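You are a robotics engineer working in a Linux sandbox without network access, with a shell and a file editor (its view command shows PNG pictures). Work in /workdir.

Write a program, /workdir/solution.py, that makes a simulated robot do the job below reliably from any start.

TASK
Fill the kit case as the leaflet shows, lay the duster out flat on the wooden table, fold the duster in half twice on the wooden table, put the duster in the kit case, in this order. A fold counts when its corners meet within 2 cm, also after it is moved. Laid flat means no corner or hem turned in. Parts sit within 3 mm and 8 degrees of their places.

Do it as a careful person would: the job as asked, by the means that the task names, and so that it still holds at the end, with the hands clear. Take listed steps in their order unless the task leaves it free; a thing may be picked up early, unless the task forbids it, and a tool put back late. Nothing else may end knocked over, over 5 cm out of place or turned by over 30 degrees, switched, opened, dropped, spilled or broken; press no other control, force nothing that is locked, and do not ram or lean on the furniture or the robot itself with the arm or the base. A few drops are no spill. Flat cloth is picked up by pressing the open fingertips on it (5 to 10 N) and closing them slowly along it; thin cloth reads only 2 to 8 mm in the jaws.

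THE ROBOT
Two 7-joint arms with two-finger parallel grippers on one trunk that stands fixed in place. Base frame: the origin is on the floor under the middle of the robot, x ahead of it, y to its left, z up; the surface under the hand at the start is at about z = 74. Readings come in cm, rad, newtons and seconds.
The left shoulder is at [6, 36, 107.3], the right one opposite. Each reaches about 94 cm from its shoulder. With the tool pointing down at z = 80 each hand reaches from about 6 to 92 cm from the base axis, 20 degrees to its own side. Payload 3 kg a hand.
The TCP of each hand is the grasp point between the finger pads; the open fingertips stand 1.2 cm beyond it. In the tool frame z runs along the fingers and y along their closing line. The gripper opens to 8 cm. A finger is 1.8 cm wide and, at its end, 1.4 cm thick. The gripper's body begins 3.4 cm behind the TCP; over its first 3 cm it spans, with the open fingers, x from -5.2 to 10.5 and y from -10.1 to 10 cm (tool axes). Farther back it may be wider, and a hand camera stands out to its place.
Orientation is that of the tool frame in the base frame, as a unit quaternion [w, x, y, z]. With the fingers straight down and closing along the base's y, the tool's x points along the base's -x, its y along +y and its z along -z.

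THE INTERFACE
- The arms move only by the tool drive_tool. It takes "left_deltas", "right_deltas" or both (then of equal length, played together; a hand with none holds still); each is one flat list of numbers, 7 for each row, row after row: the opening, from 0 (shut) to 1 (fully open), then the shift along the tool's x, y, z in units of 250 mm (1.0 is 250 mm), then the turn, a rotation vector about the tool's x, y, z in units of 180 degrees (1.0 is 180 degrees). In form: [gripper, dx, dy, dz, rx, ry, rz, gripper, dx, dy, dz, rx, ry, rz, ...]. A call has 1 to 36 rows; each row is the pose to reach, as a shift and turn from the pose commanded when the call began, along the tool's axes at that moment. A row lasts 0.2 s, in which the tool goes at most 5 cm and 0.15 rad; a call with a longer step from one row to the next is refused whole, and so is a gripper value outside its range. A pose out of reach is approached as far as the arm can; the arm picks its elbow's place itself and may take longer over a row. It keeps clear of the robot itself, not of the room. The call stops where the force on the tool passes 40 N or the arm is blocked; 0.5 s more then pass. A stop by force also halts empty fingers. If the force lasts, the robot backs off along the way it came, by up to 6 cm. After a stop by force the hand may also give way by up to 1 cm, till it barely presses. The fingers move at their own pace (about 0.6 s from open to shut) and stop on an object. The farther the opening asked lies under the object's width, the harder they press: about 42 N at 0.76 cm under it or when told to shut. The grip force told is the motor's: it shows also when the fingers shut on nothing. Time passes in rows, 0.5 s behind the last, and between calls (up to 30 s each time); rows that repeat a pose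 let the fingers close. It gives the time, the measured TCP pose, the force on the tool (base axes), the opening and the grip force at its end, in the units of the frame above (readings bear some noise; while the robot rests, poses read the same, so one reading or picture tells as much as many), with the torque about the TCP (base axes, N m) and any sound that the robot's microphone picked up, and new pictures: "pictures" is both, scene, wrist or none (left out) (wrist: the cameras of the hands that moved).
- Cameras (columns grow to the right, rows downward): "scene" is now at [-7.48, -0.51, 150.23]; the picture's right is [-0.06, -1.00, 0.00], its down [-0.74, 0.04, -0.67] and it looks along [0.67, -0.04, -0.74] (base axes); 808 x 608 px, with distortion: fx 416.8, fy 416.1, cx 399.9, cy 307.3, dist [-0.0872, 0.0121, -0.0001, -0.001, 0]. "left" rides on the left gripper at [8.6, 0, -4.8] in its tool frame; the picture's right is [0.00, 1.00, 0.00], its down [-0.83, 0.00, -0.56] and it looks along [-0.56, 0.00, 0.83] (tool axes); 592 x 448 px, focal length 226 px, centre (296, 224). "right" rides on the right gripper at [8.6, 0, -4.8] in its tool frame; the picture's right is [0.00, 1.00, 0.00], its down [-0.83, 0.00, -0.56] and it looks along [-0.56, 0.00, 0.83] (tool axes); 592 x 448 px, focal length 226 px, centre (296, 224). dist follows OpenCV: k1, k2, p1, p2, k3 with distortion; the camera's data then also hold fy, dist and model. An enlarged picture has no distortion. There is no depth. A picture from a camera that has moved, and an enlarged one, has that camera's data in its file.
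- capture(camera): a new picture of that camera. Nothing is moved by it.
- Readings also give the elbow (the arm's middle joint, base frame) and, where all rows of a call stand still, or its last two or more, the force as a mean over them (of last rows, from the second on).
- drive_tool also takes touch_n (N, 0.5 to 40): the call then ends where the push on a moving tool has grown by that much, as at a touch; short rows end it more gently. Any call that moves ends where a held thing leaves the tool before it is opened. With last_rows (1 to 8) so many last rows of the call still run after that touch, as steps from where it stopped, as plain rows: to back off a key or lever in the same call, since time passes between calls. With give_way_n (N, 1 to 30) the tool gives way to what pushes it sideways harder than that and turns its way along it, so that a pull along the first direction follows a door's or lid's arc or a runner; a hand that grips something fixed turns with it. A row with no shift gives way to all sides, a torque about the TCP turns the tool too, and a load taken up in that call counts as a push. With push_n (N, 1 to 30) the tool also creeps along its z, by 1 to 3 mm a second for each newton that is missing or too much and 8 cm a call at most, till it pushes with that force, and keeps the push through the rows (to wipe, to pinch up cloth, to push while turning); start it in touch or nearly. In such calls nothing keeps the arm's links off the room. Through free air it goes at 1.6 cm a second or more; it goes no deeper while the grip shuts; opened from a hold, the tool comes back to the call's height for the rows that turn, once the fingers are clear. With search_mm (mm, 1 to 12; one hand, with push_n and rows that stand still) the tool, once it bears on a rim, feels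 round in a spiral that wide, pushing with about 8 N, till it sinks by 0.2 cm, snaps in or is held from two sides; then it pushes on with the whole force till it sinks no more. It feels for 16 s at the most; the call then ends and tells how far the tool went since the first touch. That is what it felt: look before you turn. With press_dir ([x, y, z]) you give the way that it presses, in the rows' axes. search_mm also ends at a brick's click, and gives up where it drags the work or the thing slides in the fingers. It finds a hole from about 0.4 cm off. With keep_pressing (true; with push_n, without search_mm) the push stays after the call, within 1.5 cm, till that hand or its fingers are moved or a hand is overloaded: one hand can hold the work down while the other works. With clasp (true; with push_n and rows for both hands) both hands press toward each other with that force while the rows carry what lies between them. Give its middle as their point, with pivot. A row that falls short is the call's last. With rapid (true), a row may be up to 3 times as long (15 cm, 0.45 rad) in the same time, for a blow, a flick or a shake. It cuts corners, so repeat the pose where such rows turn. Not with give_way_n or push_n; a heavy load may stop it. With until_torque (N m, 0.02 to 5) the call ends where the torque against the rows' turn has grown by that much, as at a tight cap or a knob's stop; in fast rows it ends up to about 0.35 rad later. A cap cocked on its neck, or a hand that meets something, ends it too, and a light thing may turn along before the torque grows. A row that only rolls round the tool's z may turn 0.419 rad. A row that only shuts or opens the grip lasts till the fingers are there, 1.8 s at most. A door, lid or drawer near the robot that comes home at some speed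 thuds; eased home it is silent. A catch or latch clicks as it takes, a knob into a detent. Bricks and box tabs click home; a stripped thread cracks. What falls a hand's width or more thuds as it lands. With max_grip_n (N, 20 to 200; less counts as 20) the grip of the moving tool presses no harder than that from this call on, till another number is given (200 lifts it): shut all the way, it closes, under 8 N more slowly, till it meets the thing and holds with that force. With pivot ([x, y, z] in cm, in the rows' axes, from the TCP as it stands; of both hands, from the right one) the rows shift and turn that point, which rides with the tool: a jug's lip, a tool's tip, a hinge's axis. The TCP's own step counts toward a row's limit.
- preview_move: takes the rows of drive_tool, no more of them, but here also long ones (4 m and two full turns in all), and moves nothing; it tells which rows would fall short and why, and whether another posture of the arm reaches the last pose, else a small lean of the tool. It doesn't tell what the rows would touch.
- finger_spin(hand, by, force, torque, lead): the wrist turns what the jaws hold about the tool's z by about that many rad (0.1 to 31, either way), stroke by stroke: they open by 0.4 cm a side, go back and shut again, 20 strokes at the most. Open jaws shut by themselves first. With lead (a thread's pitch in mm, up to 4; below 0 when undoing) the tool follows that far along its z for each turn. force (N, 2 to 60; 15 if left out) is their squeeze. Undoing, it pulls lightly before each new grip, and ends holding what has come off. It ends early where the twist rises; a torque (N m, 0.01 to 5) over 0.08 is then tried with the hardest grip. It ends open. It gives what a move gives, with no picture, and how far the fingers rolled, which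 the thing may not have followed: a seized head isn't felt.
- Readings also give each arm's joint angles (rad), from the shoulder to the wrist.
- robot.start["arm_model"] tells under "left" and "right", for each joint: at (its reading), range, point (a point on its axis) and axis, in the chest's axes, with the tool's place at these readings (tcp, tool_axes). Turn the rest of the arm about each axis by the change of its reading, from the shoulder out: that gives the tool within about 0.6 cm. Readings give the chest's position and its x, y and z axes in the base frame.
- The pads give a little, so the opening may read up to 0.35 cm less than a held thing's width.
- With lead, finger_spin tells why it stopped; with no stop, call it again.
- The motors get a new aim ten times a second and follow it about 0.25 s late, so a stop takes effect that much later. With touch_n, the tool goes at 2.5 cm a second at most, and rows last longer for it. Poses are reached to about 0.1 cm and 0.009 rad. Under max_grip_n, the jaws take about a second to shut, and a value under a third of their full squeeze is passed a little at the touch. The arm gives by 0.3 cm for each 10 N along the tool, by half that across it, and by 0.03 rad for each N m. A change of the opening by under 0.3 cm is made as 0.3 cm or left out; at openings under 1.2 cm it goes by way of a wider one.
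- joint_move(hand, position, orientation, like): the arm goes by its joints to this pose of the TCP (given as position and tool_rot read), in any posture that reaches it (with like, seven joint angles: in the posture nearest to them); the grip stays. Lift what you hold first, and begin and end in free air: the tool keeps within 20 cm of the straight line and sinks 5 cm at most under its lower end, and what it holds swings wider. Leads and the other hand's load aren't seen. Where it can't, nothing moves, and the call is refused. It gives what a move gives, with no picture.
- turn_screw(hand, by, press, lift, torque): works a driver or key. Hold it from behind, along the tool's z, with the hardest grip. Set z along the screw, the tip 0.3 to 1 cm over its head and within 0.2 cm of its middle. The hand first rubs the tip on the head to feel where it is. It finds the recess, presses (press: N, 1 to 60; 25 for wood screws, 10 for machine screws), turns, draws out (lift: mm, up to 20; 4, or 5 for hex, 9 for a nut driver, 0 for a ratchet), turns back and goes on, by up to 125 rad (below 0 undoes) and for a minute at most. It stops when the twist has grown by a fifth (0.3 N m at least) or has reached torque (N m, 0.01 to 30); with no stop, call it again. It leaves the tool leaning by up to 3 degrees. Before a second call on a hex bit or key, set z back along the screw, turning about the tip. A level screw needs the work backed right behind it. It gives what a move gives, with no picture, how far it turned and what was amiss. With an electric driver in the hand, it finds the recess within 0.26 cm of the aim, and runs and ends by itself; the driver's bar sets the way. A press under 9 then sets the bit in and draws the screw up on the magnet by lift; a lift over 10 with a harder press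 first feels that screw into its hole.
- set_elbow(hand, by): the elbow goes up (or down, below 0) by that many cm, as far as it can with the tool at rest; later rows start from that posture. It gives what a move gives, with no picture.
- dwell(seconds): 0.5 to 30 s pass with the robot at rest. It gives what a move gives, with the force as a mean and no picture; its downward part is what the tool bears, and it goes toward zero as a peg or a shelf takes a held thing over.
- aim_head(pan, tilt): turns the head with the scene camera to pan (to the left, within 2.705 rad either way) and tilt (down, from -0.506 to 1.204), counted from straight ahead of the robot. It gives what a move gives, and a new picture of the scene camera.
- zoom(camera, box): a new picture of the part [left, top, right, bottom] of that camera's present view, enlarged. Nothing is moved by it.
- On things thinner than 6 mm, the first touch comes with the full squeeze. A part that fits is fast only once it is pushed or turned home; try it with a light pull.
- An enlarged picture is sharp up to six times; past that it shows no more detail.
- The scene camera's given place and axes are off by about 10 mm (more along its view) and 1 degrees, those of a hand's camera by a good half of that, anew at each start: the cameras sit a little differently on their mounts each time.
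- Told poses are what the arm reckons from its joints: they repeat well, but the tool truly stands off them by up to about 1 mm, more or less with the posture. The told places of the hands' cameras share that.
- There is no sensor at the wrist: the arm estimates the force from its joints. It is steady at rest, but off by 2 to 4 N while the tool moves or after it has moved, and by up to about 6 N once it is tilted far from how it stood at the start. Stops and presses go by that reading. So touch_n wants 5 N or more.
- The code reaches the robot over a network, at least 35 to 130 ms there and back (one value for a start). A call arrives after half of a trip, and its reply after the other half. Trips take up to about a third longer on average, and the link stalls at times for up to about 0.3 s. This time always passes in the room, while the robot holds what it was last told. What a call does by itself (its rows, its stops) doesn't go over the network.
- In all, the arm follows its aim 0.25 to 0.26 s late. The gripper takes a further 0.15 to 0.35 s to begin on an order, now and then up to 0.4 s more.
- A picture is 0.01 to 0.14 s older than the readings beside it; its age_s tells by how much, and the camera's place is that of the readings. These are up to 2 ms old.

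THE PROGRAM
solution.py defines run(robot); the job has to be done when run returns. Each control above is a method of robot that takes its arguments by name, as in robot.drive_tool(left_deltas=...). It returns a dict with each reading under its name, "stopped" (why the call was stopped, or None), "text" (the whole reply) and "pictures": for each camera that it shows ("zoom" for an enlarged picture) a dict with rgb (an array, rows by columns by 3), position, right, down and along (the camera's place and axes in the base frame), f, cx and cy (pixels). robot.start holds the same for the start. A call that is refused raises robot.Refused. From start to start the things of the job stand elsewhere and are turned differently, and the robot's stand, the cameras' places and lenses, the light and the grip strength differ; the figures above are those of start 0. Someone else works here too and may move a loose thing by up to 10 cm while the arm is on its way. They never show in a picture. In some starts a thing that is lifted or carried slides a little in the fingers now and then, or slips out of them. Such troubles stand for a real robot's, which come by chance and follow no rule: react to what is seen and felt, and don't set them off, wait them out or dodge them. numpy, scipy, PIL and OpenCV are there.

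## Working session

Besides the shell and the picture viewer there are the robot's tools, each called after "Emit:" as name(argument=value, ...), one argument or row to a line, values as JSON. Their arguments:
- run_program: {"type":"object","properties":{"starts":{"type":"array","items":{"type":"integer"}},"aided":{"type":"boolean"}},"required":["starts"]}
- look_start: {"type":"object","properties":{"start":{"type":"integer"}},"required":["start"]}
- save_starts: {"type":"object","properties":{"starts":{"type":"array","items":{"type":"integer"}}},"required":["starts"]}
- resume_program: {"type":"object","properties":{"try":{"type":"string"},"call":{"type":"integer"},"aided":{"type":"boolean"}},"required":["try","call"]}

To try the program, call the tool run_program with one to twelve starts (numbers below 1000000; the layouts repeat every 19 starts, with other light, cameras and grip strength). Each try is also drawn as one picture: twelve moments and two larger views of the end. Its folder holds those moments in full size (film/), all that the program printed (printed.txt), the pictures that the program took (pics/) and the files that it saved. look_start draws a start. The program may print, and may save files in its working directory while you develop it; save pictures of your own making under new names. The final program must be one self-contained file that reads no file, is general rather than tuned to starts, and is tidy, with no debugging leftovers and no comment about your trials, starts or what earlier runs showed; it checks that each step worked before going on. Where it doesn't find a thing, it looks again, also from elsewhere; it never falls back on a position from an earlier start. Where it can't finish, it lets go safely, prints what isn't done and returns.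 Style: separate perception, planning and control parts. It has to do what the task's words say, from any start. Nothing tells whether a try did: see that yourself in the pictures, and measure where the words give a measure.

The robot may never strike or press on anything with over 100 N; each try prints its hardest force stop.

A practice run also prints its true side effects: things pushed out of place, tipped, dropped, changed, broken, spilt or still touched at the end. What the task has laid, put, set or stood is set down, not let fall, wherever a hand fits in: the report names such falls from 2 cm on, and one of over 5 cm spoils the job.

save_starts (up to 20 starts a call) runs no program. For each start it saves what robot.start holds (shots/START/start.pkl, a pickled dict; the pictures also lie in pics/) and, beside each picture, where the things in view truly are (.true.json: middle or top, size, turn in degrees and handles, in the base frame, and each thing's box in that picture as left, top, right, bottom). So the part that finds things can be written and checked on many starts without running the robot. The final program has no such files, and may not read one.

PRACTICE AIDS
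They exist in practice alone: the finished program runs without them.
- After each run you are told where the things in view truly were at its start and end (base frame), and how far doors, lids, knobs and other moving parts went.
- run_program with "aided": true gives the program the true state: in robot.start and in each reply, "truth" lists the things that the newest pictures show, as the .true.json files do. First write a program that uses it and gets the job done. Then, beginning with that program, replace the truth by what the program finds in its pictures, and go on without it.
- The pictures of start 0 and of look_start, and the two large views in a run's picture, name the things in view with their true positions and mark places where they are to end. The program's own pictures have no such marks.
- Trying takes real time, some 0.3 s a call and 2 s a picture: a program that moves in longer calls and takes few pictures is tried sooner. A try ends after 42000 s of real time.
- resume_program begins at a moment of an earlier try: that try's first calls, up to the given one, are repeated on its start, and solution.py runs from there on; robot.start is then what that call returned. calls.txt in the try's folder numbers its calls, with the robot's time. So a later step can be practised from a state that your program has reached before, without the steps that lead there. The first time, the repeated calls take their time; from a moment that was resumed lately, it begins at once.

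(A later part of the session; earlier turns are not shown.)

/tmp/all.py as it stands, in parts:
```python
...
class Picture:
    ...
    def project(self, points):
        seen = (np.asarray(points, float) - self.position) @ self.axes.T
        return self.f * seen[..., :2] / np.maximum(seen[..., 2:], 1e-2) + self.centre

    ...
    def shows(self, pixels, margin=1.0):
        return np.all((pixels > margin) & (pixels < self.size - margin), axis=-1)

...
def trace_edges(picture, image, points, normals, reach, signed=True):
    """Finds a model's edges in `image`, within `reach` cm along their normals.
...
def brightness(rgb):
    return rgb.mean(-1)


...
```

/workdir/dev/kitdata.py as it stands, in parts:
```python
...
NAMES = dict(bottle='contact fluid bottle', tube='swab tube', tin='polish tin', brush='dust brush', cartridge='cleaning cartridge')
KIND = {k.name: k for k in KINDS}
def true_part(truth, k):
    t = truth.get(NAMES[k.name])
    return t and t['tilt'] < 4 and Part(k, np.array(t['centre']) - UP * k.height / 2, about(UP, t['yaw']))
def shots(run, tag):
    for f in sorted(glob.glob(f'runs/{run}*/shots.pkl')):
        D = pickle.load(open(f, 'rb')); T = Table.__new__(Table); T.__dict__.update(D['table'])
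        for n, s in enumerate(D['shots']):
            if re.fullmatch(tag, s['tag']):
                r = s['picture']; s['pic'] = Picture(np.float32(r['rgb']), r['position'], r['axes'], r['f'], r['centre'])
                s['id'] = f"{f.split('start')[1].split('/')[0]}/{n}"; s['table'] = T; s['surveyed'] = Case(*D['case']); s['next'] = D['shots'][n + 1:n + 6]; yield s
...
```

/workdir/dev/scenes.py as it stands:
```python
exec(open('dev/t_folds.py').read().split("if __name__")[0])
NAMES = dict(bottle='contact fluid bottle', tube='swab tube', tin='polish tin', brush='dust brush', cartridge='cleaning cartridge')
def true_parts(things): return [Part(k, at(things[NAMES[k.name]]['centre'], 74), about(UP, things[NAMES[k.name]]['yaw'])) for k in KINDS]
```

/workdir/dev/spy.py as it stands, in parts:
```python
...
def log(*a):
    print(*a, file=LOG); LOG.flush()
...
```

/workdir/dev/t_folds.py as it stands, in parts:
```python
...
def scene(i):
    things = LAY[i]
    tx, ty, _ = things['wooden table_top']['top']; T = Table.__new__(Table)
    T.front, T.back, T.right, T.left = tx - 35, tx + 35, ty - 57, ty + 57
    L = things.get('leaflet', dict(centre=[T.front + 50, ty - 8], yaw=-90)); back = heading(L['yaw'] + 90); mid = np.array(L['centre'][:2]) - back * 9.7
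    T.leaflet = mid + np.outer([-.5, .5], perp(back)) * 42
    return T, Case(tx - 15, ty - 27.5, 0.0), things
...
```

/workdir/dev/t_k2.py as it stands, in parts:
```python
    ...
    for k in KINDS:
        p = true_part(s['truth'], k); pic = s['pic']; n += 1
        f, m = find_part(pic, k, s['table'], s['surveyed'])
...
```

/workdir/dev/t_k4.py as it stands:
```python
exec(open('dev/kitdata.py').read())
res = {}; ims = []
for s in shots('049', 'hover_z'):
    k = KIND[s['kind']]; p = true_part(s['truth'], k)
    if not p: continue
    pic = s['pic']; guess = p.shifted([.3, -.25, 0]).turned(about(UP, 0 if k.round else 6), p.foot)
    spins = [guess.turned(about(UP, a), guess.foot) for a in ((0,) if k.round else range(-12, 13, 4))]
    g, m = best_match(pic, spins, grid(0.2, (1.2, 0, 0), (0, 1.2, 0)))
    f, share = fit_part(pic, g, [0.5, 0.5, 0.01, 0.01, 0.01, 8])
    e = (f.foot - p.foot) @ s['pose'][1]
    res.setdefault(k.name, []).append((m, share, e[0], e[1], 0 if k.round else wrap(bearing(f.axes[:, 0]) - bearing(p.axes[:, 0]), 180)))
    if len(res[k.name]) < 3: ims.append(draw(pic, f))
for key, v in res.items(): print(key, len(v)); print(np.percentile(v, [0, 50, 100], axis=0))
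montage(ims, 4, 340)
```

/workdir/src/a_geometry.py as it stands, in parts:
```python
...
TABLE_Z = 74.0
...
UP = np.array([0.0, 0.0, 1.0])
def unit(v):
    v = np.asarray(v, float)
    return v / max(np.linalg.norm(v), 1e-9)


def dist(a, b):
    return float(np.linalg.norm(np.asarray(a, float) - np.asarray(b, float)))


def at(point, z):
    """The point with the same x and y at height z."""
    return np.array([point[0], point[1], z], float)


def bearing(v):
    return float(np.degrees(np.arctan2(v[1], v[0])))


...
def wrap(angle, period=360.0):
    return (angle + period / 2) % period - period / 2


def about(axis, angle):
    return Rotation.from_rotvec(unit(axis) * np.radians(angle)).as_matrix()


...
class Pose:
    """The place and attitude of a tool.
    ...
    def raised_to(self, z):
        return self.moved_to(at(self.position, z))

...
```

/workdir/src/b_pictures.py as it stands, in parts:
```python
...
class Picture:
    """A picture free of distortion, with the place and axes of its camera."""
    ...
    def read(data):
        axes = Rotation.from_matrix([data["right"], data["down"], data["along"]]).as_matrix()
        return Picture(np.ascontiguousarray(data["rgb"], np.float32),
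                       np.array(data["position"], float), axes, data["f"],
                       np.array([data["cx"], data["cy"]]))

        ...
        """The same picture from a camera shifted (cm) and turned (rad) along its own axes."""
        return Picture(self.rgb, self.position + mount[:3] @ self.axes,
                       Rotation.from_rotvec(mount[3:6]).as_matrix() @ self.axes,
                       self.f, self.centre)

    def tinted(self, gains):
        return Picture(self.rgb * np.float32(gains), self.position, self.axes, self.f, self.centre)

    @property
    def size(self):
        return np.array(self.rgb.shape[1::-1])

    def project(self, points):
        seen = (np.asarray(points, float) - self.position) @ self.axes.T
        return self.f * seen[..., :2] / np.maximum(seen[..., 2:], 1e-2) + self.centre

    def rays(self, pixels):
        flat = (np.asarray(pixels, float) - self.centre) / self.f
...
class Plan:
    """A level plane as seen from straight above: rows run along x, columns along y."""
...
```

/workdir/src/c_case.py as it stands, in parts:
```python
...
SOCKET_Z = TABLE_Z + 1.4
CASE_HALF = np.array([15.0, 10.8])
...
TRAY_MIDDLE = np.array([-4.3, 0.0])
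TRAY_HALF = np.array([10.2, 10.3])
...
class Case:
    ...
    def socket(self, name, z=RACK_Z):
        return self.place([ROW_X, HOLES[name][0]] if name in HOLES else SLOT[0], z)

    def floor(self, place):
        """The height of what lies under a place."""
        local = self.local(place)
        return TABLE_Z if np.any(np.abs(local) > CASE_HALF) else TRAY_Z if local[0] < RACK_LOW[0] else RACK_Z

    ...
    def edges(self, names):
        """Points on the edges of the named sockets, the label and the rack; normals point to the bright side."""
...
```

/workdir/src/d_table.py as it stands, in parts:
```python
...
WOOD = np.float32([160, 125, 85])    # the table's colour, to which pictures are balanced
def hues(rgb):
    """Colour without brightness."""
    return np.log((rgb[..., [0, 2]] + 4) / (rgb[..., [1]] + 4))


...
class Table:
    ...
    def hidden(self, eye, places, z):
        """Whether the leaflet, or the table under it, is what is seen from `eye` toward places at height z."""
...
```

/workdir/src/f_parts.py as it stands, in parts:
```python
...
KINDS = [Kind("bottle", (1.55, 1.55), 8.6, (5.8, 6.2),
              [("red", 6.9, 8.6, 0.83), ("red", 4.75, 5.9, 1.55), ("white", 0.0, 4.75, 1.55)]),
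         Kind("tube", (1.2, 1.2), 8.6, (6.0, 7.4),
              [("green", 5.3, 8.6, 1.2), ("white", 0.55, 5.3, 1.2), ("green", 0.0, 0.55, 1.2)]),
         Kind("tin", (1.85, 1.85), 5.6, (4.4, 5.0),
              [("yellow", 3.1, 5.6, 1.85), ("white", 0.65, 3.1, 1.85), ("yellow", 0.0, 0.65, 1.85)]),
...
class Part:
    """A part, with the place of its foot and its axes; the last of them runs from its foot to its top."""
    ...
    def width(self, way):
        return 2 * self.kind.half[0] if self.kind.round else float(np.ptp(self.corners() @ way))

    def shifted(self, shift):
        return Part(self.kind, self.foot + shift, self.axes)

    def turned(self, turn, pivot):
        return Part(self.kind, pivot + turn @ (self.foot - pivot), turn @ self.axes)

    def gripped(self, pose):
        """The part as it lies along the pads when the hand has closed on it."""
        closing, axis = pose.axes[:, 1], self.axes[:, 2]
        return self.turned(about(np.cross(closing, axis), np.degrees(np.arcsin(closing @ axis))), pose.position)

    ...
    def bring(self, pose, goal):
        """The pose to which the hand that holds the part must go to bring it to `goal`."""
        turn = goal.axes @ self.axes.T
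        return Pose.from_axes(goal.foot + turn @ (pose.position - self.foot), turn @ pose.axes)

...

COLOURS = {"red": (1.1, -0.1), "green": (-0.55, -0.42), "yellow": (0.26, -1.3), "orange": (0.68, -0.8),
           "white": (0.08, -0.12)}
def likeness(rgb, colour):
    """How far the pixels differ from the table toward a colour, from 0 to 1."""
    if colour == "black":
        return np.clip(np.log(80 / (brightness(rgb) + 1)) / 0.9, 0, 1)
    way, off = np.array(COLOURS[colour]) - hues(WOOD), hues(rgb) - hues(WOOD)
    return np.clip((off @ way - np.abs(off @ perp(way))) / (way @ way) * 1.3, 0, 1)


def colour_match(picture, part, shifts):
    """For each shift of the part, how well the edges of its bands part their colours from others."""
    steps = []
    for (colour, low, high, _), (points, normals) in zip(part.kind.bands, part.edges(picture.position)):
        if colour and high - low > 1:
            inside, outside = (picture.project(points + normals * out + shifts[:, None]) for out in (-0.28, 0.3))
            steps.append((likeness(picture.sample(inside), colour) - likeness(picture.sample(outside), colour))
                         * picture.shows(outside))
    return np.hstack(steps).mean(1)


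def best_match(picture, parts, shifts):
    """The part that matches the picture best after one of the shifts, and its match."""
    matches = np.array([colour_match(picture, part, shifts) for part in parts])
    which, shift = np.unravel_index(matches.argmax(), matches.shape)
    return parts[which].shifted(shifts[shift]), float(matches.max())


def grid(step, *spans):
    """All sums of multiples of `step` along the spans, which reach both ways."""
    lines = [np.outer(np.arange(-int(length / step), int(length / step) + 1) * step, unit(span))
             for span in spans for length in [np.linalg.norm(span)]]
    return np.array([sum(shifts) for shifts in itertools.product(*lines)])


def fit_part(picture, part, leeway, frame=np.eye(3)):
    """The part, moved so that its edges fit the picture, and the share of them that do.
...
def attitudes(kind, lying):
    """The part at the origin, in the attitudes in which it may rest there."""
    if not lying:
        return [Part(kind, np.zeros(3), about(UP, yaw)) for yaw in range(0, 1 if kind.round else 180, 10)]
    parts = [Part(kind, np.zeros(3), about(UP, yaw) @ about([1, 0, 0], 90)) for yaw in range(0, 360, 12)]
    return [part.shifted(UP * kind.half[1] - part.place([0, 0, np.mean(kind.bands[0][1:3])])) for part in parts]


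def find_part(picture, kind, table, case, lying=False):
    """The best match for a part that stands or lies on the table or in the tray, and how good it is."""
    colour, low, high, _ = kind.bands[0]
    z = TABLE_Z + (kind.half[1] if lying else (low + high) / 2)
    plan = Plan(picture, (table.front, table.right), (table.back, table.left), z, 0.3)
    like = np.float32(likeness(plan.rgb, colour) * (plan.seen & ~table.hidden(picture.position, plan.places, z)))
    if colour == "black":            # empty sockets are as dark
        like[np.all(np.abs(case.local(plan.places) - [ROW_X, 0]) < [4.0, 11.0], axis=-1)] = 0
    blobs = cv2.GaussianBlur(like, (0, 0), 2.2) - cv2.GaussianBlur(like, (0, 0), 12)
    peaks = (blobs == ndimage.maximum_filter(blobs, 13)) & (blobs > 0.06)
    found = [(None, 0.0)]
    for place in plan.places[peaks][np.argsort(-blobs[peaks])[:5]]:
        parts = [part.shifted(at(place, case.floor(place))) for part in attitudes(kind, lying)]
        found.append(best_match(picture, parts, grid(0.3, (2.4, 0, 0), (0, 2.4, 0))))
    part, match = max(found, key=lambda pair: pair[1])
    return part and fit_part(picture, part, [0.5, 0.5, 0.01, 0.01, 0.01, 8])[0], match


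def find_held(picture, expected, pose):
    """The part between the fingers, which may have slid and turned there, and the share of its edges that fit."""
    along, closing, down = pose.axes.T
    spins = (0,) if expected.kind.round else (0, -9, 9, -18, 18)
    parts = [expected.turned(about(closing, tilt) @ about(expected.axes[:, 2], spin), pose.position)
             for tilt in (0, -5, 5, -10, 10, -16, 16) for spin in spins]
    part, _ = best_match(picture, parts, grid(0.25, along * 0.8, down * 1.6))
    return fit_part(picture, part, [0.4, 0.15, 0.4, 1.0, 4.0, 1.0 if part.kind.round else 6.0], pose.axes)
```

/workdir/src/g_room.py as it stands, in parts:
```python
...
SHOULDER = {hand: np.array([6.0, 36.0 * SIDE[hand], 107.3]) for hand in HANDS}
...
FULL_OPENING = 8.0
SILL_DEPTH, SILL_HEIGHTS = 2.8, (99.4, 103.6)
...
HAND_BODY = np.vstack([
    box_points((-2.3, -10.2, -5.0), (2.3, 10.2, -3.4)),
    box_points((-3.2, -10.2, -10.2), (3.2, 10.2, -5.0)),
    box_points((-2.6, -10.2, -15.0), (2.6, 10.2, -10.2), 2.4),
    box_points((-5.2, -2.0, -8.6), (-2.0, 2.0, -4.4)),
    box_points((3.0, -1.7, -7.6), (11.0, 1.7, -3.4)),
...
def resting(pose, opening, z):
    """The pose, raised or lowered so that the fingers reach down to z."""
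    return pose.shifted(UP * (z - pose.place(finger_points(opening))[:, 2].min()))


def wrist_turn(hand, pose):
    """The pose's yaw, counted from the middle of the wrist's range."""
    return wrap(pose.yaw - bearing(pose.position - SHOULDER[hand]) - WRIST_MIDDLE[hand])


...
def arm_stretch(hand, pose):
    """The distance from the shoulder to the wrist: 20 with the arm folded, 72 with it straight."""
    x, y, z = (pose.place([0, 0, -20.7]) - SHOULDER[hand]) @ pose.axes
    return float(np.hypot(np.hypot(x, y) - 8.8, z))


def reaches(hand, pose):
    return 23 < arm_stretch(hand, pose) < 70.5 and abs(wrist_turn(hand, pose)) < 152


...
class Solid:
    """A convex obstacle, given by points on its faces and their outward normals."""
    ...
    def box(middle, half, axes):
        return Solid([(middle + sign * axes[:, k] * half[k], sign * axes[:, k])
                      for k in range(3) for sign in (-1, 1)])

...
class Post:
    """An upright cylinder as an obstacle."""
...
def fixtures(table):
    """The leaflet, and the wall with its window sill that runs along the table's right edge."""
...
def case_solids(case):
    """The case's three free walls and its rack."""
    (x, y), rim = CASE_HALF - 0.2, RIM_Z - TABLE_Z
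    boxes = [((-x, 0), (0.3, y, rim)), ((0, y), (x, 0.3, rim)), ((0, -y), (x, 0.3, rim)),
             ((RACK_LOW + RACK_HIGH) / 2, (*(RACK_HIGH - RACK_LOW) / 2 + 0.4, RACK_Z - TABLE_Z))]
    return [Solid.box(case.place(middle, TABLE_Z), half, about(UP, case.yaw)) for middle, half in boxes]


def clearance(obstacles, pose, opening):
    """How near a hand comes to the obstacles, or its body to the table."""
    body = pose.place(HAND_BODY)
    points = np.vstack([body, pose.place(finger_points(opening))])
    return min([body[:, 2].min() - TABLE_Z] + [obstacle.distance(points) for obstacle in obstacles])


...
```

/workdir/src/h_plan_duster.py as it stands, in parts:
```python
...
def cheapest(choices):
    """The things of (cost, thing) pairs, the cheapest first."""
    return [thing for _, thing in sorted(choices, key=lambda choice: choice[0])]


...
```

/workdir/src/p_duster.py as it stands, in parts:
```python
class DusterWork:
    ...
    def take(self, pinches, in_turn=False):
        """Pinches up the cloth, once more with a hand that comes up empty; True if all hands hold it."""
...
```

```bash
cd /workdir && cat > src/i_plan_kit.py <<'EOF'


EXIT = 9.5                           # how far a part is lifted, to clear the others


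def part_solid(part):
    if part.kind.round and part.tilt < 10:
        return Post(part.foot, part.kind.half[0], part.foot[2] + part.kind.height)
    return Solid.box(part.middle, [*part.kind.half, part.kind.height / 2], part.axes)


def climb(table, pose, up):
    """Poses that lead up from a pose, and away from the wall as far as the window sill needs."""
    poses = []
    for height in np.linspace(0, up, max(int(np.ceil(up / 3.2)), 1) + 1)[1:]:
        _, y, z = pose.shifted(UP * height).place(HAND_BODY).T
        nearest = y[z > SILL_HEIGHTS[0] - 1].min(initial=np.inf)
        poses.append(pose.shifted([0, max(table.right + SILL_DEPTH + 1 - nearest, 0), height]))
    return poses


class Transfer:
    """A plan to take a part with the hand at `grasp`, and to bring it to `goal`."""
    MARGIN = 1.8                     # how much wider than the part the fingers come down on it

    def __init__(self, part, grasp, goal=None, in_socket=False):
        self.part, self.grasp, self.goal, self.in_socket = part, grasp, goal, in_socket
        self.width = part.width(grasp.axes[:, 1])
        self.opening = min(self.width + self.MARGIN, FULL_OPENING)

    def corrected(self, part):
        """The same plan for the part where it really is."""
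        return Transfer(part, self.part.bring(self.grasp, part), self.goal, self.in_socket)


class KitPlanner:
    """Works out how the right hand takes a part and brings it to its socket."""
    PITCHES = (0, -8, -15, -22, -30, -38, 10, 20, 32, 44)
    ROOMY = 1.6                      # more clearance than this is of no further use

    def __init__(self, table, case, loose, seated):
        self.table, self.case, self.loose = table, case, loose
        self.parts = loose + [self.seat(kind) for kind in seated]

    def seat(self, kind, turn=0.0):
        """The part as it stands in its socket."""
        return Part(kind, self.case.socket(kind.name, SOCKET_Z), about(UP, self.case.yaw + turn))

    def obstacles(self, kind=None):
        return fixtures(self.table) + case_solids(self.case) + [
            part_solid(part) for part in self.parts if part.kind is not kind]

    def cost(self, obstacles, pose, opening):
        """How awkward it is to come down to a pose; infinite if the hand doesn't fit."""
        if not (reaches("right", pose) and reaches("right", pose.shifted(UP * EXIT))):
            return np.inf
        room = min(clearance(obstacles, pose, opening), self.ROOMY)
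        for higher in climb(self.table, pose, EXIT) if room > 0.25 else ():
            _, aside, up = higher.position - pose.position
            room = min(room, clearance(obstacles, higher, opening), 0.9 + up / 4 - aside)
        return np.inf if room < 0.25 else (3 * (self.ROOMY - room) ** 2 + (wrist_turn("right", pose) / 150) ** 4
                                           + max(arm_stretch("right", pose) - 66, 0) / 3)

    def allows(self, plan):
        return self.cost(self.obstacles(plan.part.kind), plan.grasp, plan.opening) < np.inf

    def grasp_choices(self, part):
        """For each way of holding the part, (cost, pose) of the grasps that give it."""
        kind, yaw = part.kind, bearing(part.axes[:, 0])
        far = dist(part.foot[:2], SHOULDER["right"][:2]) > 74
        for pitch, height in itertools.product(self.PITCHES, kind.grips):
            site, cost = part.place([0, 0, height]), abs(pitch) / 25 + (height - kind.grips[0]) / 3
            lean = np.radians(pitch)
            if part.tilt > 45:
                for way in (part.axes[:, 2], -part.axes[:, 2]):
                    pose = Pose(site, bearing(way), pitch)
                    lowest = resting(pose, 0.0, self.case.floor(site) + 0.2)
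                    yield [(cost, pose.raised_to(max(site[2], lowest.position[2])))]
            elif (kind.height - height) * np.cos(lean) + 0.8 * abs(np.sin(lean)) > 3.05:
                continue
            elif kind.round:
                yield [(cost + abs(roll) / 4, Pose(site, turn, pitch, roll))
                       for turn in range(0, 360, 15) for roll in ((0, -9, 9) if far else (0,))]
            else:
                for (more, skew), flip in itertools.product(((0, 90), (0.5, 0), (2, 72), (2, 108)), (0, 180)):
                    yield [(cost + more, Pose(site, yaw + skew + flip, pitch))]

    def grasps(self, part):
        """(cost, pose) of the best grasp for each way in which the hand can hold the part."""
        obstacles = self.obstacles(part.kind)
        best = (min(((cost + self.cost(obstacles, pose, Transfer(part, pose).opening), pose)
                     for cost, pose in choices), key=lambda choice: choice[0])
                for choices in self.grasp_choices(part))
        return [(cost, pose) for cost, pose in best if cost < np.inf]

    def best_transfer(self, part, grasps, in_socket):
        """(cost, plan) of the least awkward transfer to the part's socket, or else to a spare spot."""
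        kind, rated = part.kind, []
        obstacles, turns = self.obstacles(kind), range(0, 360, 30 if kind.round else 180)
        goals = [self.seat(kind, turn) for turn in turns]
        if not in_socket:
            spots = [self.case.place([x, CASE_HALF[1] + y], TABLE_Z) for x, y in ((0, 9), (-7, 9), (0, 15), (-7, 17))]
            goals = [goal.shifted(spot - goal.foot) for goal in goals for spot in spots
                     if all(dist(spot[:2], other.middle[:2]) > 7 for other in self.loose if other.kind is not kind)]
        for (cost, grasp), goal in itertools.product(grasps, goals):
            plan = Transfer(part, grasp, goal, in_socket)
            put = part.gripped(grasp).bring(grasp, goal)
            swing = abs(wrist_turn("right", put) - wrist_turn("right", grasp))
            rated.append((cost + self.cost(obstacles, put, plan.width + 0.8) + swing / 400, plan))
        return min((choice for choice in rated if choice[0] < np.inf), key=lambda choice: choice[0],
                   default=(np.inf, None))

    def transfer(self, part):
        """The plan that brings the part to its socket, or else to a spot where it is easier to take."""
        grasps = self.grasps(part)
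        cost, plan = self.best_transfer(part, grasps, True)
        other_cost, other = self.best_transfer(part, grasps, False) if cost > 5 else (np.inf, None)
        return other if other_cost + 3 < cost else plan

    def make_way_for(self, part):
        """The plan that takes the nearest neighbour of a part that is hemmed in to a spare spot, or None."""
        neighbours = cheapest((dist(other.middle, part.middle), other) for other in self.loose if other is not part)
        return next(filter(None, (self.best_transfer(other, self.grasps(other), False)[1]
                                  for other in neighbours if dist(other.middle, part.middle) < 16)), None)
EOF
python3 - <<'EOF'
p='/workdir/src/f_parts.py'; s=open(p).read()
a=s.index('def find_part(')
s=s[:a]+'''def find_near(picture, expected, reach=1.5):
    """The part on its floor within `reach` cm of where it is expected, and how well it matches."""
    turns = (0,) if expected.kind.round and expected.tilt < 45 else range(-15, 16, 5)
    part, match = best_match(picture, [expected.turned(about(UP, turn), expected.middle) for turn in turns],
                             grid(0.2, (reach, 0, 0), (0, reach, 0)))
    return fit_part(picture, part, [0.5, 0.5, 0.01, 0.01, 0.01, 8])[0], match


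def find_part(picture, kind, table, case, lying=False):
    """The best match for a part that stands or lies on the table or in the tray, and how good it is."""
    colour, low, high, half_width = kind.bands[0]
    z = TABLE_Z + (kind.half[1] if lying else (low + high) / 2)
    plan = Plan(picture, (table.front, table.right), (table.back, table.left), z, 0.3)
    like = np.float32(likeness(plan.rgb, colour) * (plan.seen & ~table.hidden(picture.position, plan.places, z)))
    if colour == "black":            # the case's walls and sockets are as dark
        local = np.abs(case.local(plan.places) - TRAY_MIDDLE)
        in_tray = np.all(local < TRAY_HALF - 1.5, axis=-1)
        like[np.all(np.abs(case.local(plan.places)) < CASE_HALF + 0.8, axis=-1) & ~in_tray] = 0
    blobs = cv2.GaussianBlur(like, (0, 0), max(2.2, 2 * half_width)) - cv2.GaussianBlur(like, (0, 0), 12)
    peaks = (blobs == ndimage.maximum_filter(blobs, 13)) & (blobs > 0.05)
    found = [(None, 0.0)]
    for place in plan.places[peaks][np.argsort(-blobs[peaks])[:6]]:
        parts = [part.shifted(at(place, case.floor(place))) for part in attitudes(kind, lying)]
        found.append(best_match(picture, parts, grid(0.3, (2.7, 0, 0), (0, 2.7, 0))))
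    part, match = max(found, key=lambda pair: pair[1])
    return find_near(picture, part, 0.3) if part else (None, 0.0)


'''+s[s.index('def find_held('):]
open(p,'w').write(s)
p='/workdir/src/b_pictures.py'; s=open(p).read()
s=s.replace('''    @property
    def size(self):''','''    def above_fingers(self):
        """The part of a hand's whole picture that its fingers leave free."""
        return Picture(self.rgb[:int(0.645 * len(self.rgb))], self.position, self.axes, self.f, self.centre)

    @property
    def size(self):''')
open(p,'w').write(s)
p='/workdir/dev/t_k2.py'; s=open(p).read()
s=s.replace("pic = s['pic']; n += 1","pic = s['pic'].above_fingers(); n += 1")
open(p,'w').write(s)
EOF
cat > dev/t_kit.py <<'EOF'
exec(open('dev/scenes.py').read())
for i in map(int, sys.argv[2:]) if sys.argv[2:] else range(19):
    T, case, things = scene(i); T.right += float(sys.argv[1]); parts = {p.kind: p for p in true_parts(things)}; out = []; t = time.time(); seated = []
    for kind in KINDS:
        for _ in range(4):
            P = KitPlanner(T, case, list(parts.values()), seated); plan = P.transfer(parts[kind]) or P.make_way_for(parts[kind])
            if not plan: out.append(kind.name + ' NONE'); break
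            k = plan.part.kind; put = plan.part.gripped(plan.grasp).bring(plan.grasp, plan.goal); ob = P.obstacles(k)
            out.append(f"{k.name[:3]}{'' if plan.in_socket else '*'} {wrap(plan.grasp.yaw):.0f}>{wrap(put.yaw):.0f} p{plan.grasp.angles[1]:.0f} c{clearance(ob, plan.grasp, plan.opening):.1f}")
            parts[k] = plan.goal
            if plan.in_socket: break
        del parts[kind]; seated.append(kind)
    print(i, ' | '.join(out), round(time.time() - t))
EOF
(python3 dev/t_kit.py 0.5 > /tmp/kit.txt &) ; python3 dev/t_k2.py over; sleep 45; cat /tmp/kit.txt
```

```text
MISS 1/42 cartridge 0.47 1.1
MISS 10/0 cartridge 0.0 None
MISS 10/21 cartridge 0.0 None
MISS 10/22 cartridge 0.0 None
MISS 15/0 cartridge 0.0 None
MISS 15/20 cartridge 0.0 None
MISS 15/37 cartridge 0.0 None
MISS 6/1 brush 0.26 26.1
MISS 6/2 brush 0.2 24.9
MISS 9/0 cartridge 0.0 None
MISS 9/20 cartridge 0.0 None
MISS 9/40 cartridge 0.0 None
bottle 24 [0.48 0.51 0.56 0.71 0.74] [0.02 0.03 0.1  0.18 0.24] [0. 0. 0. 0. 0.]
bottle seated false 2 [0.05 0.05 0.06 0.07 0.07]
bottle seated near 23 [0.39 0.4  0.45 0.51 0.54]
brush 35 [0.39 0.52 0.62 0.68 0.74] [0.03 0.05 0.12 0.31 0.38] [0. 0. 0. 0. 0.]
brush seated false 13 [0.17 0.19 0.26 0.29 0.33]
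cartridge 42 [0.17 0.42 0.57 0.81 0.84] [0.02 0.05 0.18 0.33 0.59] [0.01 0.83 3.05 6.35 9.18]
cartridge partly near 2 [0.26 0.26 0.29 0.31 0.32]
tin 29 [0.25 0.39 0.58 0.71 0.86] [0.01 0.05 0.14 0.25 0.31] [0. 0. 0. 0. 0.]
tin partly false 2 [0.02 0.03 0.03 0.03 0.03]
tin seated false 1 [0.03 0.03 0.03 0.03 0.03]
tin seated near 10 [0.3  0.3  0.32 0.36 0.37]
tube 22 [0.63 0.68 0.73 0.87 0.9 ] [0.02 0.05 0.12 0.28 0.45] [0. 0. 0. 0. 0.]
tube seated near 27 [0.45 0.47 0.52 0.55 0.6 ]
0.09150309789748419
```

```bash
cd /workdir && cat /tmp/kit.txt; sed -i 's/max(2.2, 2 \* half_width)) - cv2.GaussianBlur(like, (0, 0), 12)/max(2.2, 1.2 * half_width)) - cv2.GaussianBlur(like, (0, 0), 12)/; s/(blobs > 0.05)/(blobs > 0.025)/' src/f_parts.py; python3 dev/t_k2.py over
```

```text
MISS 1/42 cartridge 0.47 1.1
MISS 6/1 brush 0.26 26.1
MISS 6/2 brush 0.2 24.9
MISS 9/0 cartridge 0.33 1.5
MISS 9/20 cartridge 0.25 1.6
MISS 9/40 cartridge 0.31 1.5
bottle 24 [0.48 0.51 0.56 0.71 0.74] [0.02 0.03 0.1  0.18 0.24] [0. 0. 0. 0. 0.]
bottle seated false 8 [0.01 0.02 0.03 0.08 0.08]
bottle seated near 23 [0.39 0.4  0.45 0.51 0.54]
brush 35 [0.39 0.52 0.62 0.68 0.74] [0.03 0.05 0.12 0.31 0.38] [0. 0. 0. 0. 0.]
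brush seated false 13 [0.17 0.19 0.26 0.29 0.33]
cartridge 48 [0.15 0.18 0.51 0.78 0.84] [0.02 0.05 0.18 0.45 0.81] [ 0.01  0.96  3.23  9.07 23.62]
cartridge partly near 2 [0.26 0.26 0.29 0.31 0.32]
tin 29 [0.25 0.39 0.58 0.71 0.86] [0.01 0.05 0.14 0.25 0.31] [0. 0. 0. 0. 0.]
tin partly false 2 [0.02 0.02 0.03 0.03 0.03]
tin seated false 5 [0.01 0.02 0.03 0.12 0.13]
tin seated near 10 [0.3  0.3  0.32 0.36 0.37]
tube 22 [0.63 0.68 0.73 0.87 0.9 ] [0.02 0.05 0.12 0.28 0.45] [0. 0. 0. 0. 0.]
tube seated near 27 [0.45 0.47 0.52 0.55 0.6 ]
0.1252014228275844
```

View /workdir/v/a.png

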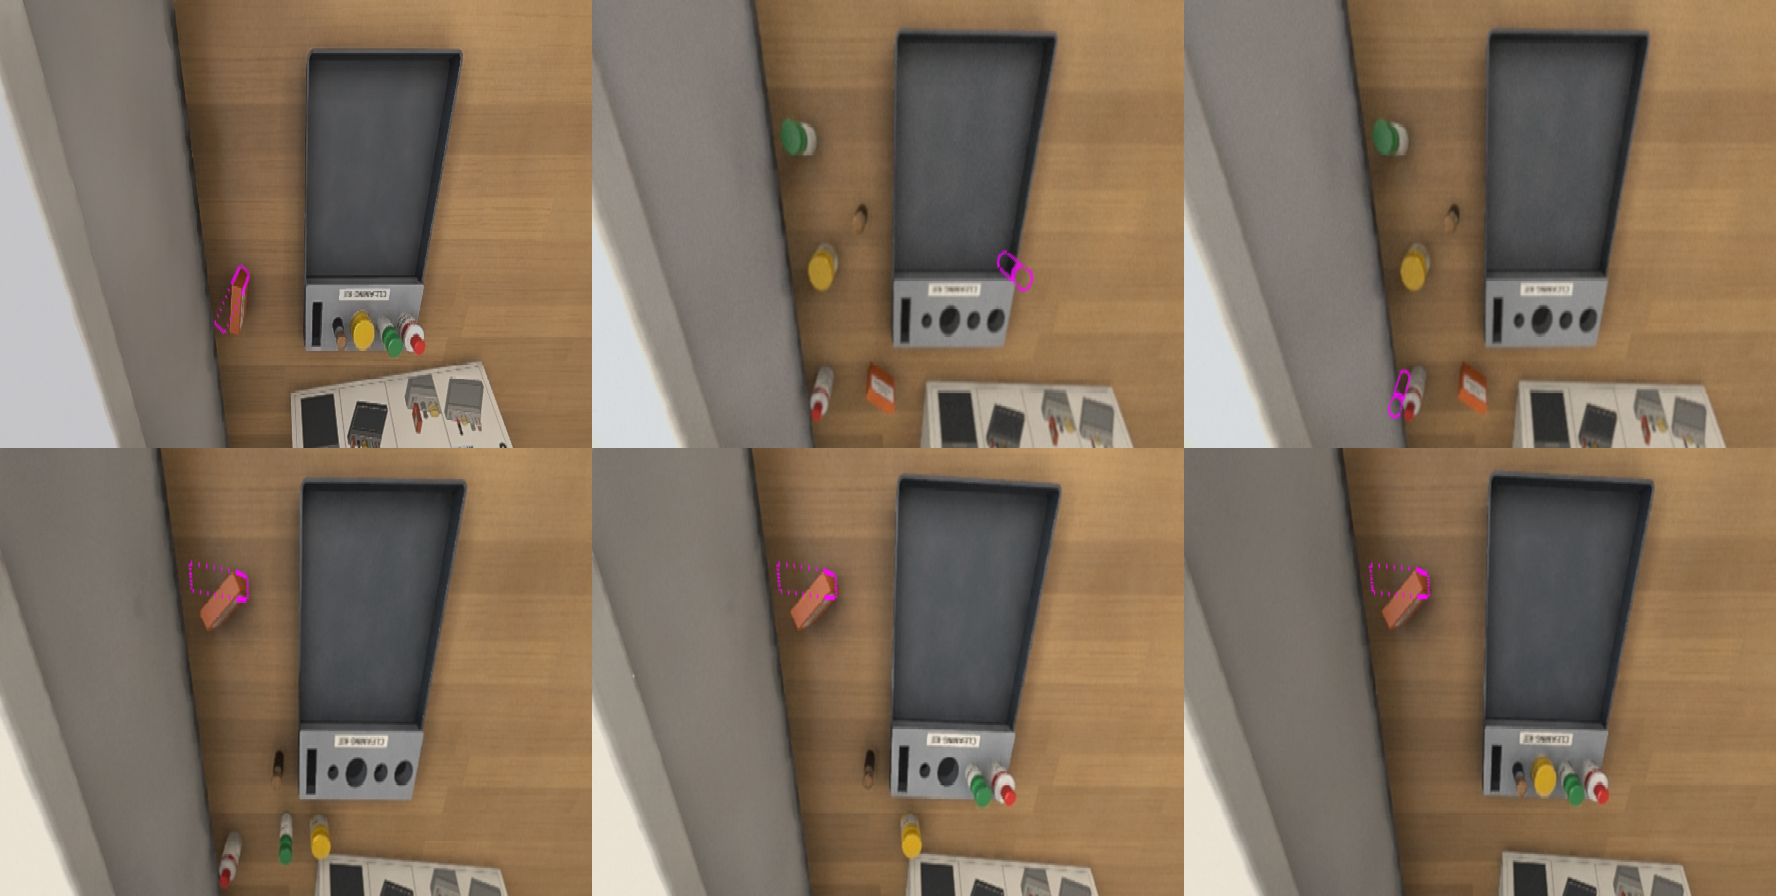

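```bash
cd /workdir && cat > dev/t_k9.py <<'EOF'
exec(open('dev/kitdata.py').read())
res = {}
for s in shots('049', 'over|hover'):
    pic = s['pic']
    for k in KINDS:
        p = true_part(s['truth'], k)
        if not p or p.foot[2] > 74.2: continue
        toward = at(unit((pic.position - p.foot)[:2]), 0); pts = {'top': p.place([0, 0, k.height])}
        if k.round:
            for n, (c, lo, hi, r) in enumerate(k.bands):
                if hi - lo > 1: pts[f'{n}{c}'] = p.place([0, 0, (lo + hi) / 2]) + toward * r
        else: pts['side'] = p.place([0, .85 * np.sign(toward @ p.axes[:, 1]), 1.2])
        for n, q in pts.items():
            px = pic.project(q)
            if pic.shows(px, 5) and px[1] < 285 and (n == 'top' or dist(pic.position[:2], p.foot[:2]) > 14):
                rgb = pic.rgb[int(px[1]), int(px[0])]; res.setdefault((k.name, n), []).append((*hues(rgb), brightness(rgb)))
for key, v in res.items(): print(key, len(v), *np.percentile(v, [5, 50, 95], axis=0).T)
print(hues(WOOD))
EOF
python3 dev/t_k9.py; cat /tmp/kit.txt
```

```text
('bottle', 'top') 43 [0.88 1.17 1.3 ] [-0.17 -0.11 -0.05] [ 52.7   75.67 102.67]
('bottle', '0red') 24 [0.89 1.03 1.37] [-0.17 -0.12 -0.08] [48.05 60.   70.18]
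('bottle', '1red') 28 [0.27 0.38 1.04] [-0.23 -0.12 -0.08] [ 46.78  80.   120.48]
('bottle', '2white') 29 [0.06 0.08 0.11] [-0.13 -0.11 -0.09] [ 93.93 107.33 122.87]
('tube', 'top') 52 [-0.74 -0.49 -0.35] [-0.54 -0.43 -0.31] [ 44.58  78.33 104.9 ]
('tin', 'top') 65 [0.2  0.25 0.28] [-1.5  -1.19 -0.7 ] [ 87.53 116.   145.8 ]
('brush', 'top') 90 [0.26 0.28 0.3 ] [-0.41 -0.36 -0.34] [ 59.78  86.67 102.18]
('cartridge', 'top') 102 [0.54 0.69 0.74] [-0.76 -0.64 -0.33] [ 73.73  94.17 135.93]
('cartridge', 'side') 78 [0.44 0.72 0.8 ] [-1.13 -0.82 -0.4 ] [35.83 52.17 68.05]
('tube', '0green') 13 [-0.8  -0.73 -0.66] [-0.7  -0.63 -0.55] [46.27 63.67 71.2 ]
('tube', '1white') 15 [0.03 0.08 0.12] [-0.21 -0.13 -0.09] [ 80.57 106.   133.4 ]
('brush', '0black') 26 [0.18 0.22 0.27] [-0.35 -0.27 -0.2 ] [16.5  20.17 24.33]
('brush', '1None') 23 [0.24 0.28 0.35] [-0.55 -0.37 -0.31] [36.47 53.67 80.53]
('tin', '0yellow') 33 [0.24 0.26 0.3 ] [-2.5  -1.63 -1.32] [ 71.87  87.33 108.53]
('tin', '1white') 36 [0.07 0.12 0.18] [-0.32 -0.19 -0.1 ] [ 60.75  95.5  123.58]
[ 0.24 -0.37]
0 bot -90>-27 p-22 c1.6 | tub -105>73 p0 c1.7 | tin -90>53 p-15 c2.8 | bru -75>101 p0 c2.2 | car 101>72 p0 c2.5 6
1 bot -90>-33 p0 c1.6 | tub -90>100 p-15 c1.3 | tin -105>90 p-8 c1.2 | bru -75>97 p0 c2.3 | car -102>90 p-8 c1.3 6
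2 bot -75>-3 p0 c2.6 | tub -90>97 p-22 c1.8 | tin 30>87 p-8 c4.4 | bru -75>100 p-8 c1.6 | car -78>72 p-30 c1.3 7
3 bot -105>-15 p-8 c0.7 | tub 45>90 p0 c3.0 | tin* 30>74 p-30 c2.3 | tin 75>75 p-8 c5.3 | bru -90>92 p-8 c2.0 | car -103>108 p-22 c1.5 9
4 bot -75>-19 p-8 c0.9 | tub -90>97 p0 c2.1 | tin -90>82 p-15 c1.4 | bru 60>90 p0 c2.6 | car* -99>-0 p-8 c2.9 | car 90>90 p0 c6.5 6
5 bot -90>-29 p-30 c0.7 | tub -75>86 p0 c3.0 | tin -75>79 p-8 c1.4 | bru -90>101 p-8 c3.2 | car* -70>0 p-15 c1.1 | car 90>90 p0 c6.5 7
6 bot -105>-15 p-22 c0.4 | tub -90>87 p-15 c1.3 | tin -90>60 p-15 c1.4 | bru 60>76 p0 c2.6 | car -29>90 p0 c1.1 6
7 bot 15>19 p-15 c1.5 | tub -30>89 p-15 c1.6 | tin -75>71 p-15 c1.4 | bru 60>85 p0 c2.0 | car -78>72 p-30 c1.4 7
8 bot -75>-14 p-8 c0.8 | tub -75>83 p-15 c2.4 | tin 45>68 p-8 c2.8 | bru -75>78 p0 c2.0 | car* -95>0 p0 c3.6 | car 90>90 p0 c5.1 6
9 bot -105>-18 p-22 c1.0 | tub 30>101 p0 c1.9 | tin 60>97 p-8 c1.8 | bru 75>81 p0 c1.8 | car* -58>0 p-22 c1.0 | car 90>90 p0 c5.1 9
10 bot -75>-8 p0 c1.6 | tub 45>99 p0 c2.2 | tin -75>83 p-8 c0.6 | bru -75>82 p-15 c1.3 | car -10>90 p0 c1.9 5
11 bot -75>-11 p0 c1.5 | tub 45>94 p0 c3.0 | tin -90>64 p-22 c0.8 | bru -75>99 p0 c2.8 | car 53>90 p0 c3.7 7
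12 bot 45>76 p10 c1.7 | tub 45>86 p0 c1.9 | tin 60>73 p-8 c2.5 | bru -75>103 p-8 c1.6 | car 129>90 p0 c1.2 7
13 bot -75>-40 p-15 c2.2 | tub -90>81 p-22 c0.8 | tin -75>70 p-15 c1.4 | bru 60>91 p0 c1.8 | car 104>90 p-15 c0.7 5
14 bot 45>72 p-15 c2.0 | tub -75>78 p0 c2.5 | tin -75>63 p-15 c0.8 | bru -90>82 p0 c1.9 | car -90>72 p-30 c1.5 4
15 bot 135>130 p0 c1.6 | tub 45>81 p0 c2.2 | tin -90>75 p-15 c1.4 | bru -75>80 p0 c1.9 | car -132>72 p-15 c2.1 6
16 bot 15>25 p-8 c1.4 | tub 45>95 p0 c2.8 | tin -75>87 p-8 c2.8 | bru -105>88 p0 c1.3 | car 25>-90 p20 c1.2 6
17 bot 45>49 p0 c2.6 | tub -60>73 p0 c3.4 | tin -90>70 p-15 c0.9 | bru 75>85 p0 c1.9 | car -93>90 p0 c4.0 6
18 bot -105>-17 p-15 c0.7 | tub -75>76 p0 c2.6 | tin -60>88 p-8 c2.1 | bru -75>98 p-15 c1.6 | car* -106>0 p-22 c2.1 | car 90>90 p0 c5.1 5
```

```bash
cd /workdir && python3 - <<'EOF'
p='/workdir/src/f_parts.py'; s=open(p).read()
a=s.index('COLOURS = {'); b=s.index('def colour_match(')
s=s[:a]+'''# For each colour: its hues in glare and in shade, and how far off a hue no longer counts.
COLOURS = {"red": ((0.8, -0.14), (1.4, -0.1), 0.35), "green": ((-0.3, -0.33), (-0.8, -0.7), 0.4),
           "yellow": ((0.23, -0.8), (0.27, -2.5), 0.38), "orange": ((0.54, -0.42), (0.78, -1.1), 0.28),
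           "white": ((0.04, -0.1), (0.11, -0.17), 0.22)}


def likeness(rgb, colour):
    """How like a colour the pixels are, from 0 to 1."""
    if colour == "black":
        return np.clip(np.log(70 / (brightness(rgb) + 1)) / 0.8, 0, 1)
    pale, deep, reach = (np.float32(value) for value in COLOURS[colour])
    off, way = hues(rgb) - pale, deep - pale
    off -= np.clip(off @ way / (way @ way), 0, 1)[..., None] * way
    return np.clip(1.2 * (1 - np.linalg.norm(off, axis=-1) / reach), 0, 1)


'''+s[b:]
open(p,'w').write(s)
EOF
python3 dev/t_k2.py over; python3 dev/t_k4.py | tr '\n' ' ' | sed 's/\]\] /]]\n/g'
```

```text
bottle 24 [0.51 0.52 0.57 0.69 0.76] [0.02 0.02 0.1  0.18 0.24] [0. 0. 0. 0. 0.]
bottle seated near 23 [0.36 0.38 0.44 0.5  0.52]
brush 37 [0.31 0.4  0.64 0.75 0.79] [0.03 0.05 0.12 0.3  0.38] [0. 0. 0. 0. 0.]
brush seated false 13 [0.12 0.14 0.24 0.3  0.35]
cartridge 52 [0.69 0.7  0.82 0.89 0.95] [0.03 0.05 0.15 0.34 0.6 ] [0.11 0.9  2.38 5.34 7.96]
cartridge partly near 2 [0.31 0.31 0.32 0.33 0.33]
tin 29 [0.47 0.55 0.69 0.76 0.89] [0.01 0.05 0.14 0.25 0.31] [0. 0. 0. 0. 0.]
tin partly false 1 [0.03 0.03 0.03 0.03 0.03]
tin seated false 1 [0.02 0.02 0.02 0.02 0.02]
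tin seated near 10 [0.43 0.45 0.51 0.54 0.55]
tube 22 [0.66 0.7  0.74 0.88 0.9 ] [0.02 0.05 0.12 0.28 0.45] [0. 0. 0. 0. 0.]
tube seated near 27 [0.52 0.54 0.58 0.62 0.66]
0.11475611716981918
bottle 10 [[ 0.65  0.68 -0.15 -0.15  0.  ]  [ 0.78  0.82 -0.06 -0.02  0.  ]  [ 0.82  0.87 -0.02  0.08  0.  ]]
tube 12 [[ 0.84  0.84 -0.21 -0.18  0.  ]  [ 0.88  0.88 -0.12 -0.01  0.  ]  [ 0.93  0.94 -0.02  0.05  0.  ]]
tin 12 [[ 0.7   0.76 -0.11 -0.13  0.  ]  [ 0.81  0.87  0.06 -0.    0.  ]  [ 0.85  0.97  0.18  0.18  0.  ]]
brush 13 [[ 0.71  0.71 -0.31 -0.14  0.  ]  [ 0.81  0.79 -0.12 -0.06  0.  ]  [ 0.85  0.91  0.04  0.12  0.  ]]
cartridge 12 [[ 0.82  0.79 -0.29 -0.16 -1.41]  [ 0.89  0.9  -0.11 -0.02 -0.  ]  [ 0.97  1.    0.03  0.02  1.26]]
```

```bash
cd /workdir && cat > dev/t_k10.py <<'EOF'
exec(open('dev/kitdata.py').read())
data = {k.name: [] for k in KINDS}
for s in shots('049', 'hover_z'):
    k = KIND[s['kind']]; p = true_part(s['truth'], k)
    if p: data[k.name].append((s['pic'], p, s['pose'][1], 0))
for s in shots('049', 'held'):
    k = KIND[s['kind']]; t = s['truth'][NAMES[k.name]]; r = s['next'][0]['picture']; ex = Part(k, *s['expect'])
    if s['width'] > .5 and dist(ex.middle, t['centre']) < .25: data[k.name].append((Picture(np.float32(r['rgb']), r['position'], r['axes'], r['f'], r['centre']), ex, s['pose'][1], 1))
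for k in KINDS:
    rows = {}; off = {0: [], 1: []}
    for pic, p, axes, held in data[k.name]:
        f, share = fit_part(pic, p, [.1, .1, .03, .1, .1, .5]); off[held].append((f.middle - p.middle) @ axes)
        for n, (P, N) in enumerate(f.edges(pic.position)):
            px, across, scale, strength = trace_edges(pic, pic.rgb, P, N, .3, signed=False); m = ((px - pic.project(P)) * across).sum(1) / scale
            L = (P - f.foot) @ f.axes; Nl = N @ f.axes; lo, hi = k.bands[n][1:3]
            for name, sel in (('low', abs(L[:, 2] - lo) < .01), ('high', abs(L[:, 2] - hi) < .01), ('side', (L[:, 2] > lo + .01) & (L[:, 2] < hi - .01))):
                sel = sel & (strength > 3)
                if sel.sum() > 2: rows.setdefault((n, name), {0: [], 1: []})[held].append((np.median(m[sel]), np.median(Nl[sel, 2])))
    print(k.name, 'offset', np.median(off[0], 0), np.median(off[1], 0))
    for key, v in rows.items(): print('  ', key, k.bands[key[0]], *[(np.percentile(np.array(v[h])[:, 0], [20, 50, 80]), np.median(np.array(v[h])[:, 1]).round(1).item()) for h in (0, 1) if v[h]])
EOF
python3 dev/t_k10.py
```

```text
bottle offset [-0.08 -0.02  0.07] [-0.15 -0.03  0.04]
   (0, 'low') ('red', 6.9, 8.6, 0.83) (array([0.08, 0.09, 0.1 ]), -0.6) (array([0.15, 0.17, 0.18]), -0.9)
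   (0, 'high') ('red', 6.9, 8.6, 0.83) (array([-0.01, -0.01, -0.  ]), 0.7) (array([-0.03, -0.  , -0.  ]), 0.9)
   (0, 'side') ('red', 6.9, 8.6, 0.83) (array([0.06, 0.06, 0.07]), 0.0) (array([0.03, 0.05, 0.06]), 0.0)
   (1, 'low') ('red', 4.75, 5.9, 1.55) (array([-0.07, -0.07, -0.05]), -0.5) (array([-0.11, -0.06, -0.03]), -0.8)
   (1, 'high') ('red', 4.75, 5.9, 1.55) (array([-0.  ,  0.  ,  0.01]), 0.5) (array([-0.06, -0.04, -0.01]), 0.9)
   (1, 'side') ('red', 4.75, 5.9, 1.55) (array([-0.03, -0.01, -0.  ]), 0.0) (array([-0.16, -0.09, -0.01]), 0.0)
   (2, 'low') ('white', 0.0, 4.75, 1.55) (array([-0.  ,  0.  ,  0.01]), -0.3) (array([0.  , 0.01, 0.01]), -0.6)
   (2, 'high') ('white', 0.0, 4.75, 1.55) (array([0.05, 0.07, 0.07]), 0.5) (array([0.03, 0.06, 0.11]), 0.8)
   (2, 'side') ('white', 0.0, 4.75, 1.55) (array([0.03, 0.04, 0.06]), 0.0) (array([0.01, 0.02, 0.04]), 0.0)
tube offset [-0.21 -0.02  0.26] [-0.22 -0.02  0.11]
   (0, 'low') ('green', 5.3, 8.6, 1.2) (array([-0.02, -0.01, -0.01]), -0.4) (array([-0.01, -0.  , -0.  ]), -0.7)
   (0, 'high') ('green', 5.3, 8.6, 1.2) (array([-0.02, -0.01,  0.  ]), 0.5) (array([-0.03, -0.02, -0.01]), 0.9)
   (0, 'side') ('green', 5.3, 8.6, 1.2) (array([0.03, 0.03, 0.03]), -0.0) (array([0.04, 0.07, 0.08]), 0.0)
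   (1, 'low') ('white', 0.55, 5.3, 1.2) (array([-0.01, -0.  , -0.  ]), -0.3) (array([-0.01, -0.01, -0.01]), -0.5)
   (1, 'high') ('white', 0.55, 5.3, 1.2) (array([0.01, 0.01, 0.02]), 0.4) (array([0.  , 0.  , 0.01]), 0.7)
   (1, 'side') ('white', 0.55, 5.3, 1.2) (array([0.01, 0.02, 0.03]), 0.0) (array([0.02, 0.03, 0.03]), -0.0)
   (2, 'low') ('green', 0.0, 0.55, 1.2) (array([-0.2 , -0.17, -0.16]), -0.3) (array([-0.16,  0.02,  0.03]), -0.5)
   (2, 'high') ('green', 0.0, 0.55, 1.2) (array([0.  , 0.  , 0.01]), 0.3) (array([0.01, 0.01, 0.01]), 0.5)
tin offset [0.04 0.   0.02] [-0.16  0.01  0.16]
   (0, 'low') ('yellow', 3.1, 5.6, 1.85) (array([0.01, 0.02, 0.07]), -0.4) (array([0.02, 0.03, 0.06]), -0.7)
   (0, 'high') ('yellow', 3.1, 5.6, 1.85) (array([-0.01, -0.  , -0.  ]), 0.6) (array([-0.01, -0.  ,  0.  ]), 0.9)
   (0, 'side') ('yellow', 3.1, 5.6, 1.85) (array([0.02, 0.02, 0.03]), -0.0) (array([0.02, 0.04, 0.05]), 0.0)
   (1, 'low') ('white', 0.65, 3.1, 1.85) (array([-0.02, -0.01, -0.01]), -0.3) (array([-0.03, -0.03, -0.03]), -0.6)
   (1, 'high') ('white', 0.65, 3.1, 1.85) (array([-0.05, -0.02, -0.01]), 0.4) (array([-0.04, -0.03, -0.02]), 0.7)
   (1, 'side') ('white', 0.65, 3.1, 1.85) (array([0.01, 0.02, 0.04]), -0.0) (array([-0.  ,  0.03,  0.07]), 0.0)
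   (2, 'low') ('yellow', 0.0, 0.65, 1.85) (array([-0.18, -0.15, -0.03]), -0.3) (array([-0.01, -0.  ,  0.01]), -0.5)
   (2, 'high') ('yellow', 0.0, 0.65, 1.85) (array([0.01, 0.01, 0.02]), 0.3) (array([0.02, 0.03, 0.03]), 0.6)
brush offset [-0.14 -0.05  0.02] [ 0.04 -0.01 -0.08]
   (0, 'low') ('black', 0.0, 4.7, 0.9) (array([0.  , 0.01, 0.01]), -0.3) (array([0., 0., 0.]), -0.5)
   (0, 'high') ('black', 0.0, 4.7, 0.9) (array([0.06, 0.06, 0.07]), 0.5) (array([0.02, 0.03, 0.05]), 0.8)
   (0, 'side') ('black', 0.0, 4.7, 0.9) (array([0.03, 0.04, 0.04]), 0.0) (array([0.03, 0.03, 0.03]), -0.0)
   (1, 'low') (None, 5.8, 7.2, 0.9) (array([-0.03, -0.01, -0.01]), -0.5) (array([0.03, 0.04, 0.05]), -0.8)
   (1, 'high') (None, 5.8, 7.2, 0.9) (array([-0.05, -0.03, -0.02]), 0.6) (array([-0.02, -0.01,  0.01]), 0.9)
   (1, 'side') (None, 5.8, 7.2, 0.9) (array([-0.07, -0.05, -0.02]), 0.0) (array([-0.03, -0.02, -0.  ]), -0.0)
cartridge offset [-0.14 -0.02  0.24] [-0.18  0.01  0.13]
   (0, 'low') ('orange', 0.0, 6.6, 2.9) (array([-0.03, -0.02, -0.  ]), -0.4) (array([-0.02, -0.01,  0.  ]), -0.7)
   (0, 'high') ('orange', 0.0, 6.6, 2.9) (array([-0.01, -0.  ,  0.  ]), 0.3) (array([-0.01, -0.01, -0.  ]), 0.7)
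   (0, 'side') ('orange', 0.0, 6.6, 2.9) (array([-0.  ,  0.  ,  0.01]), -0.0) (array([-0.  ,  0.  ,  0.01]), -0.0)
```

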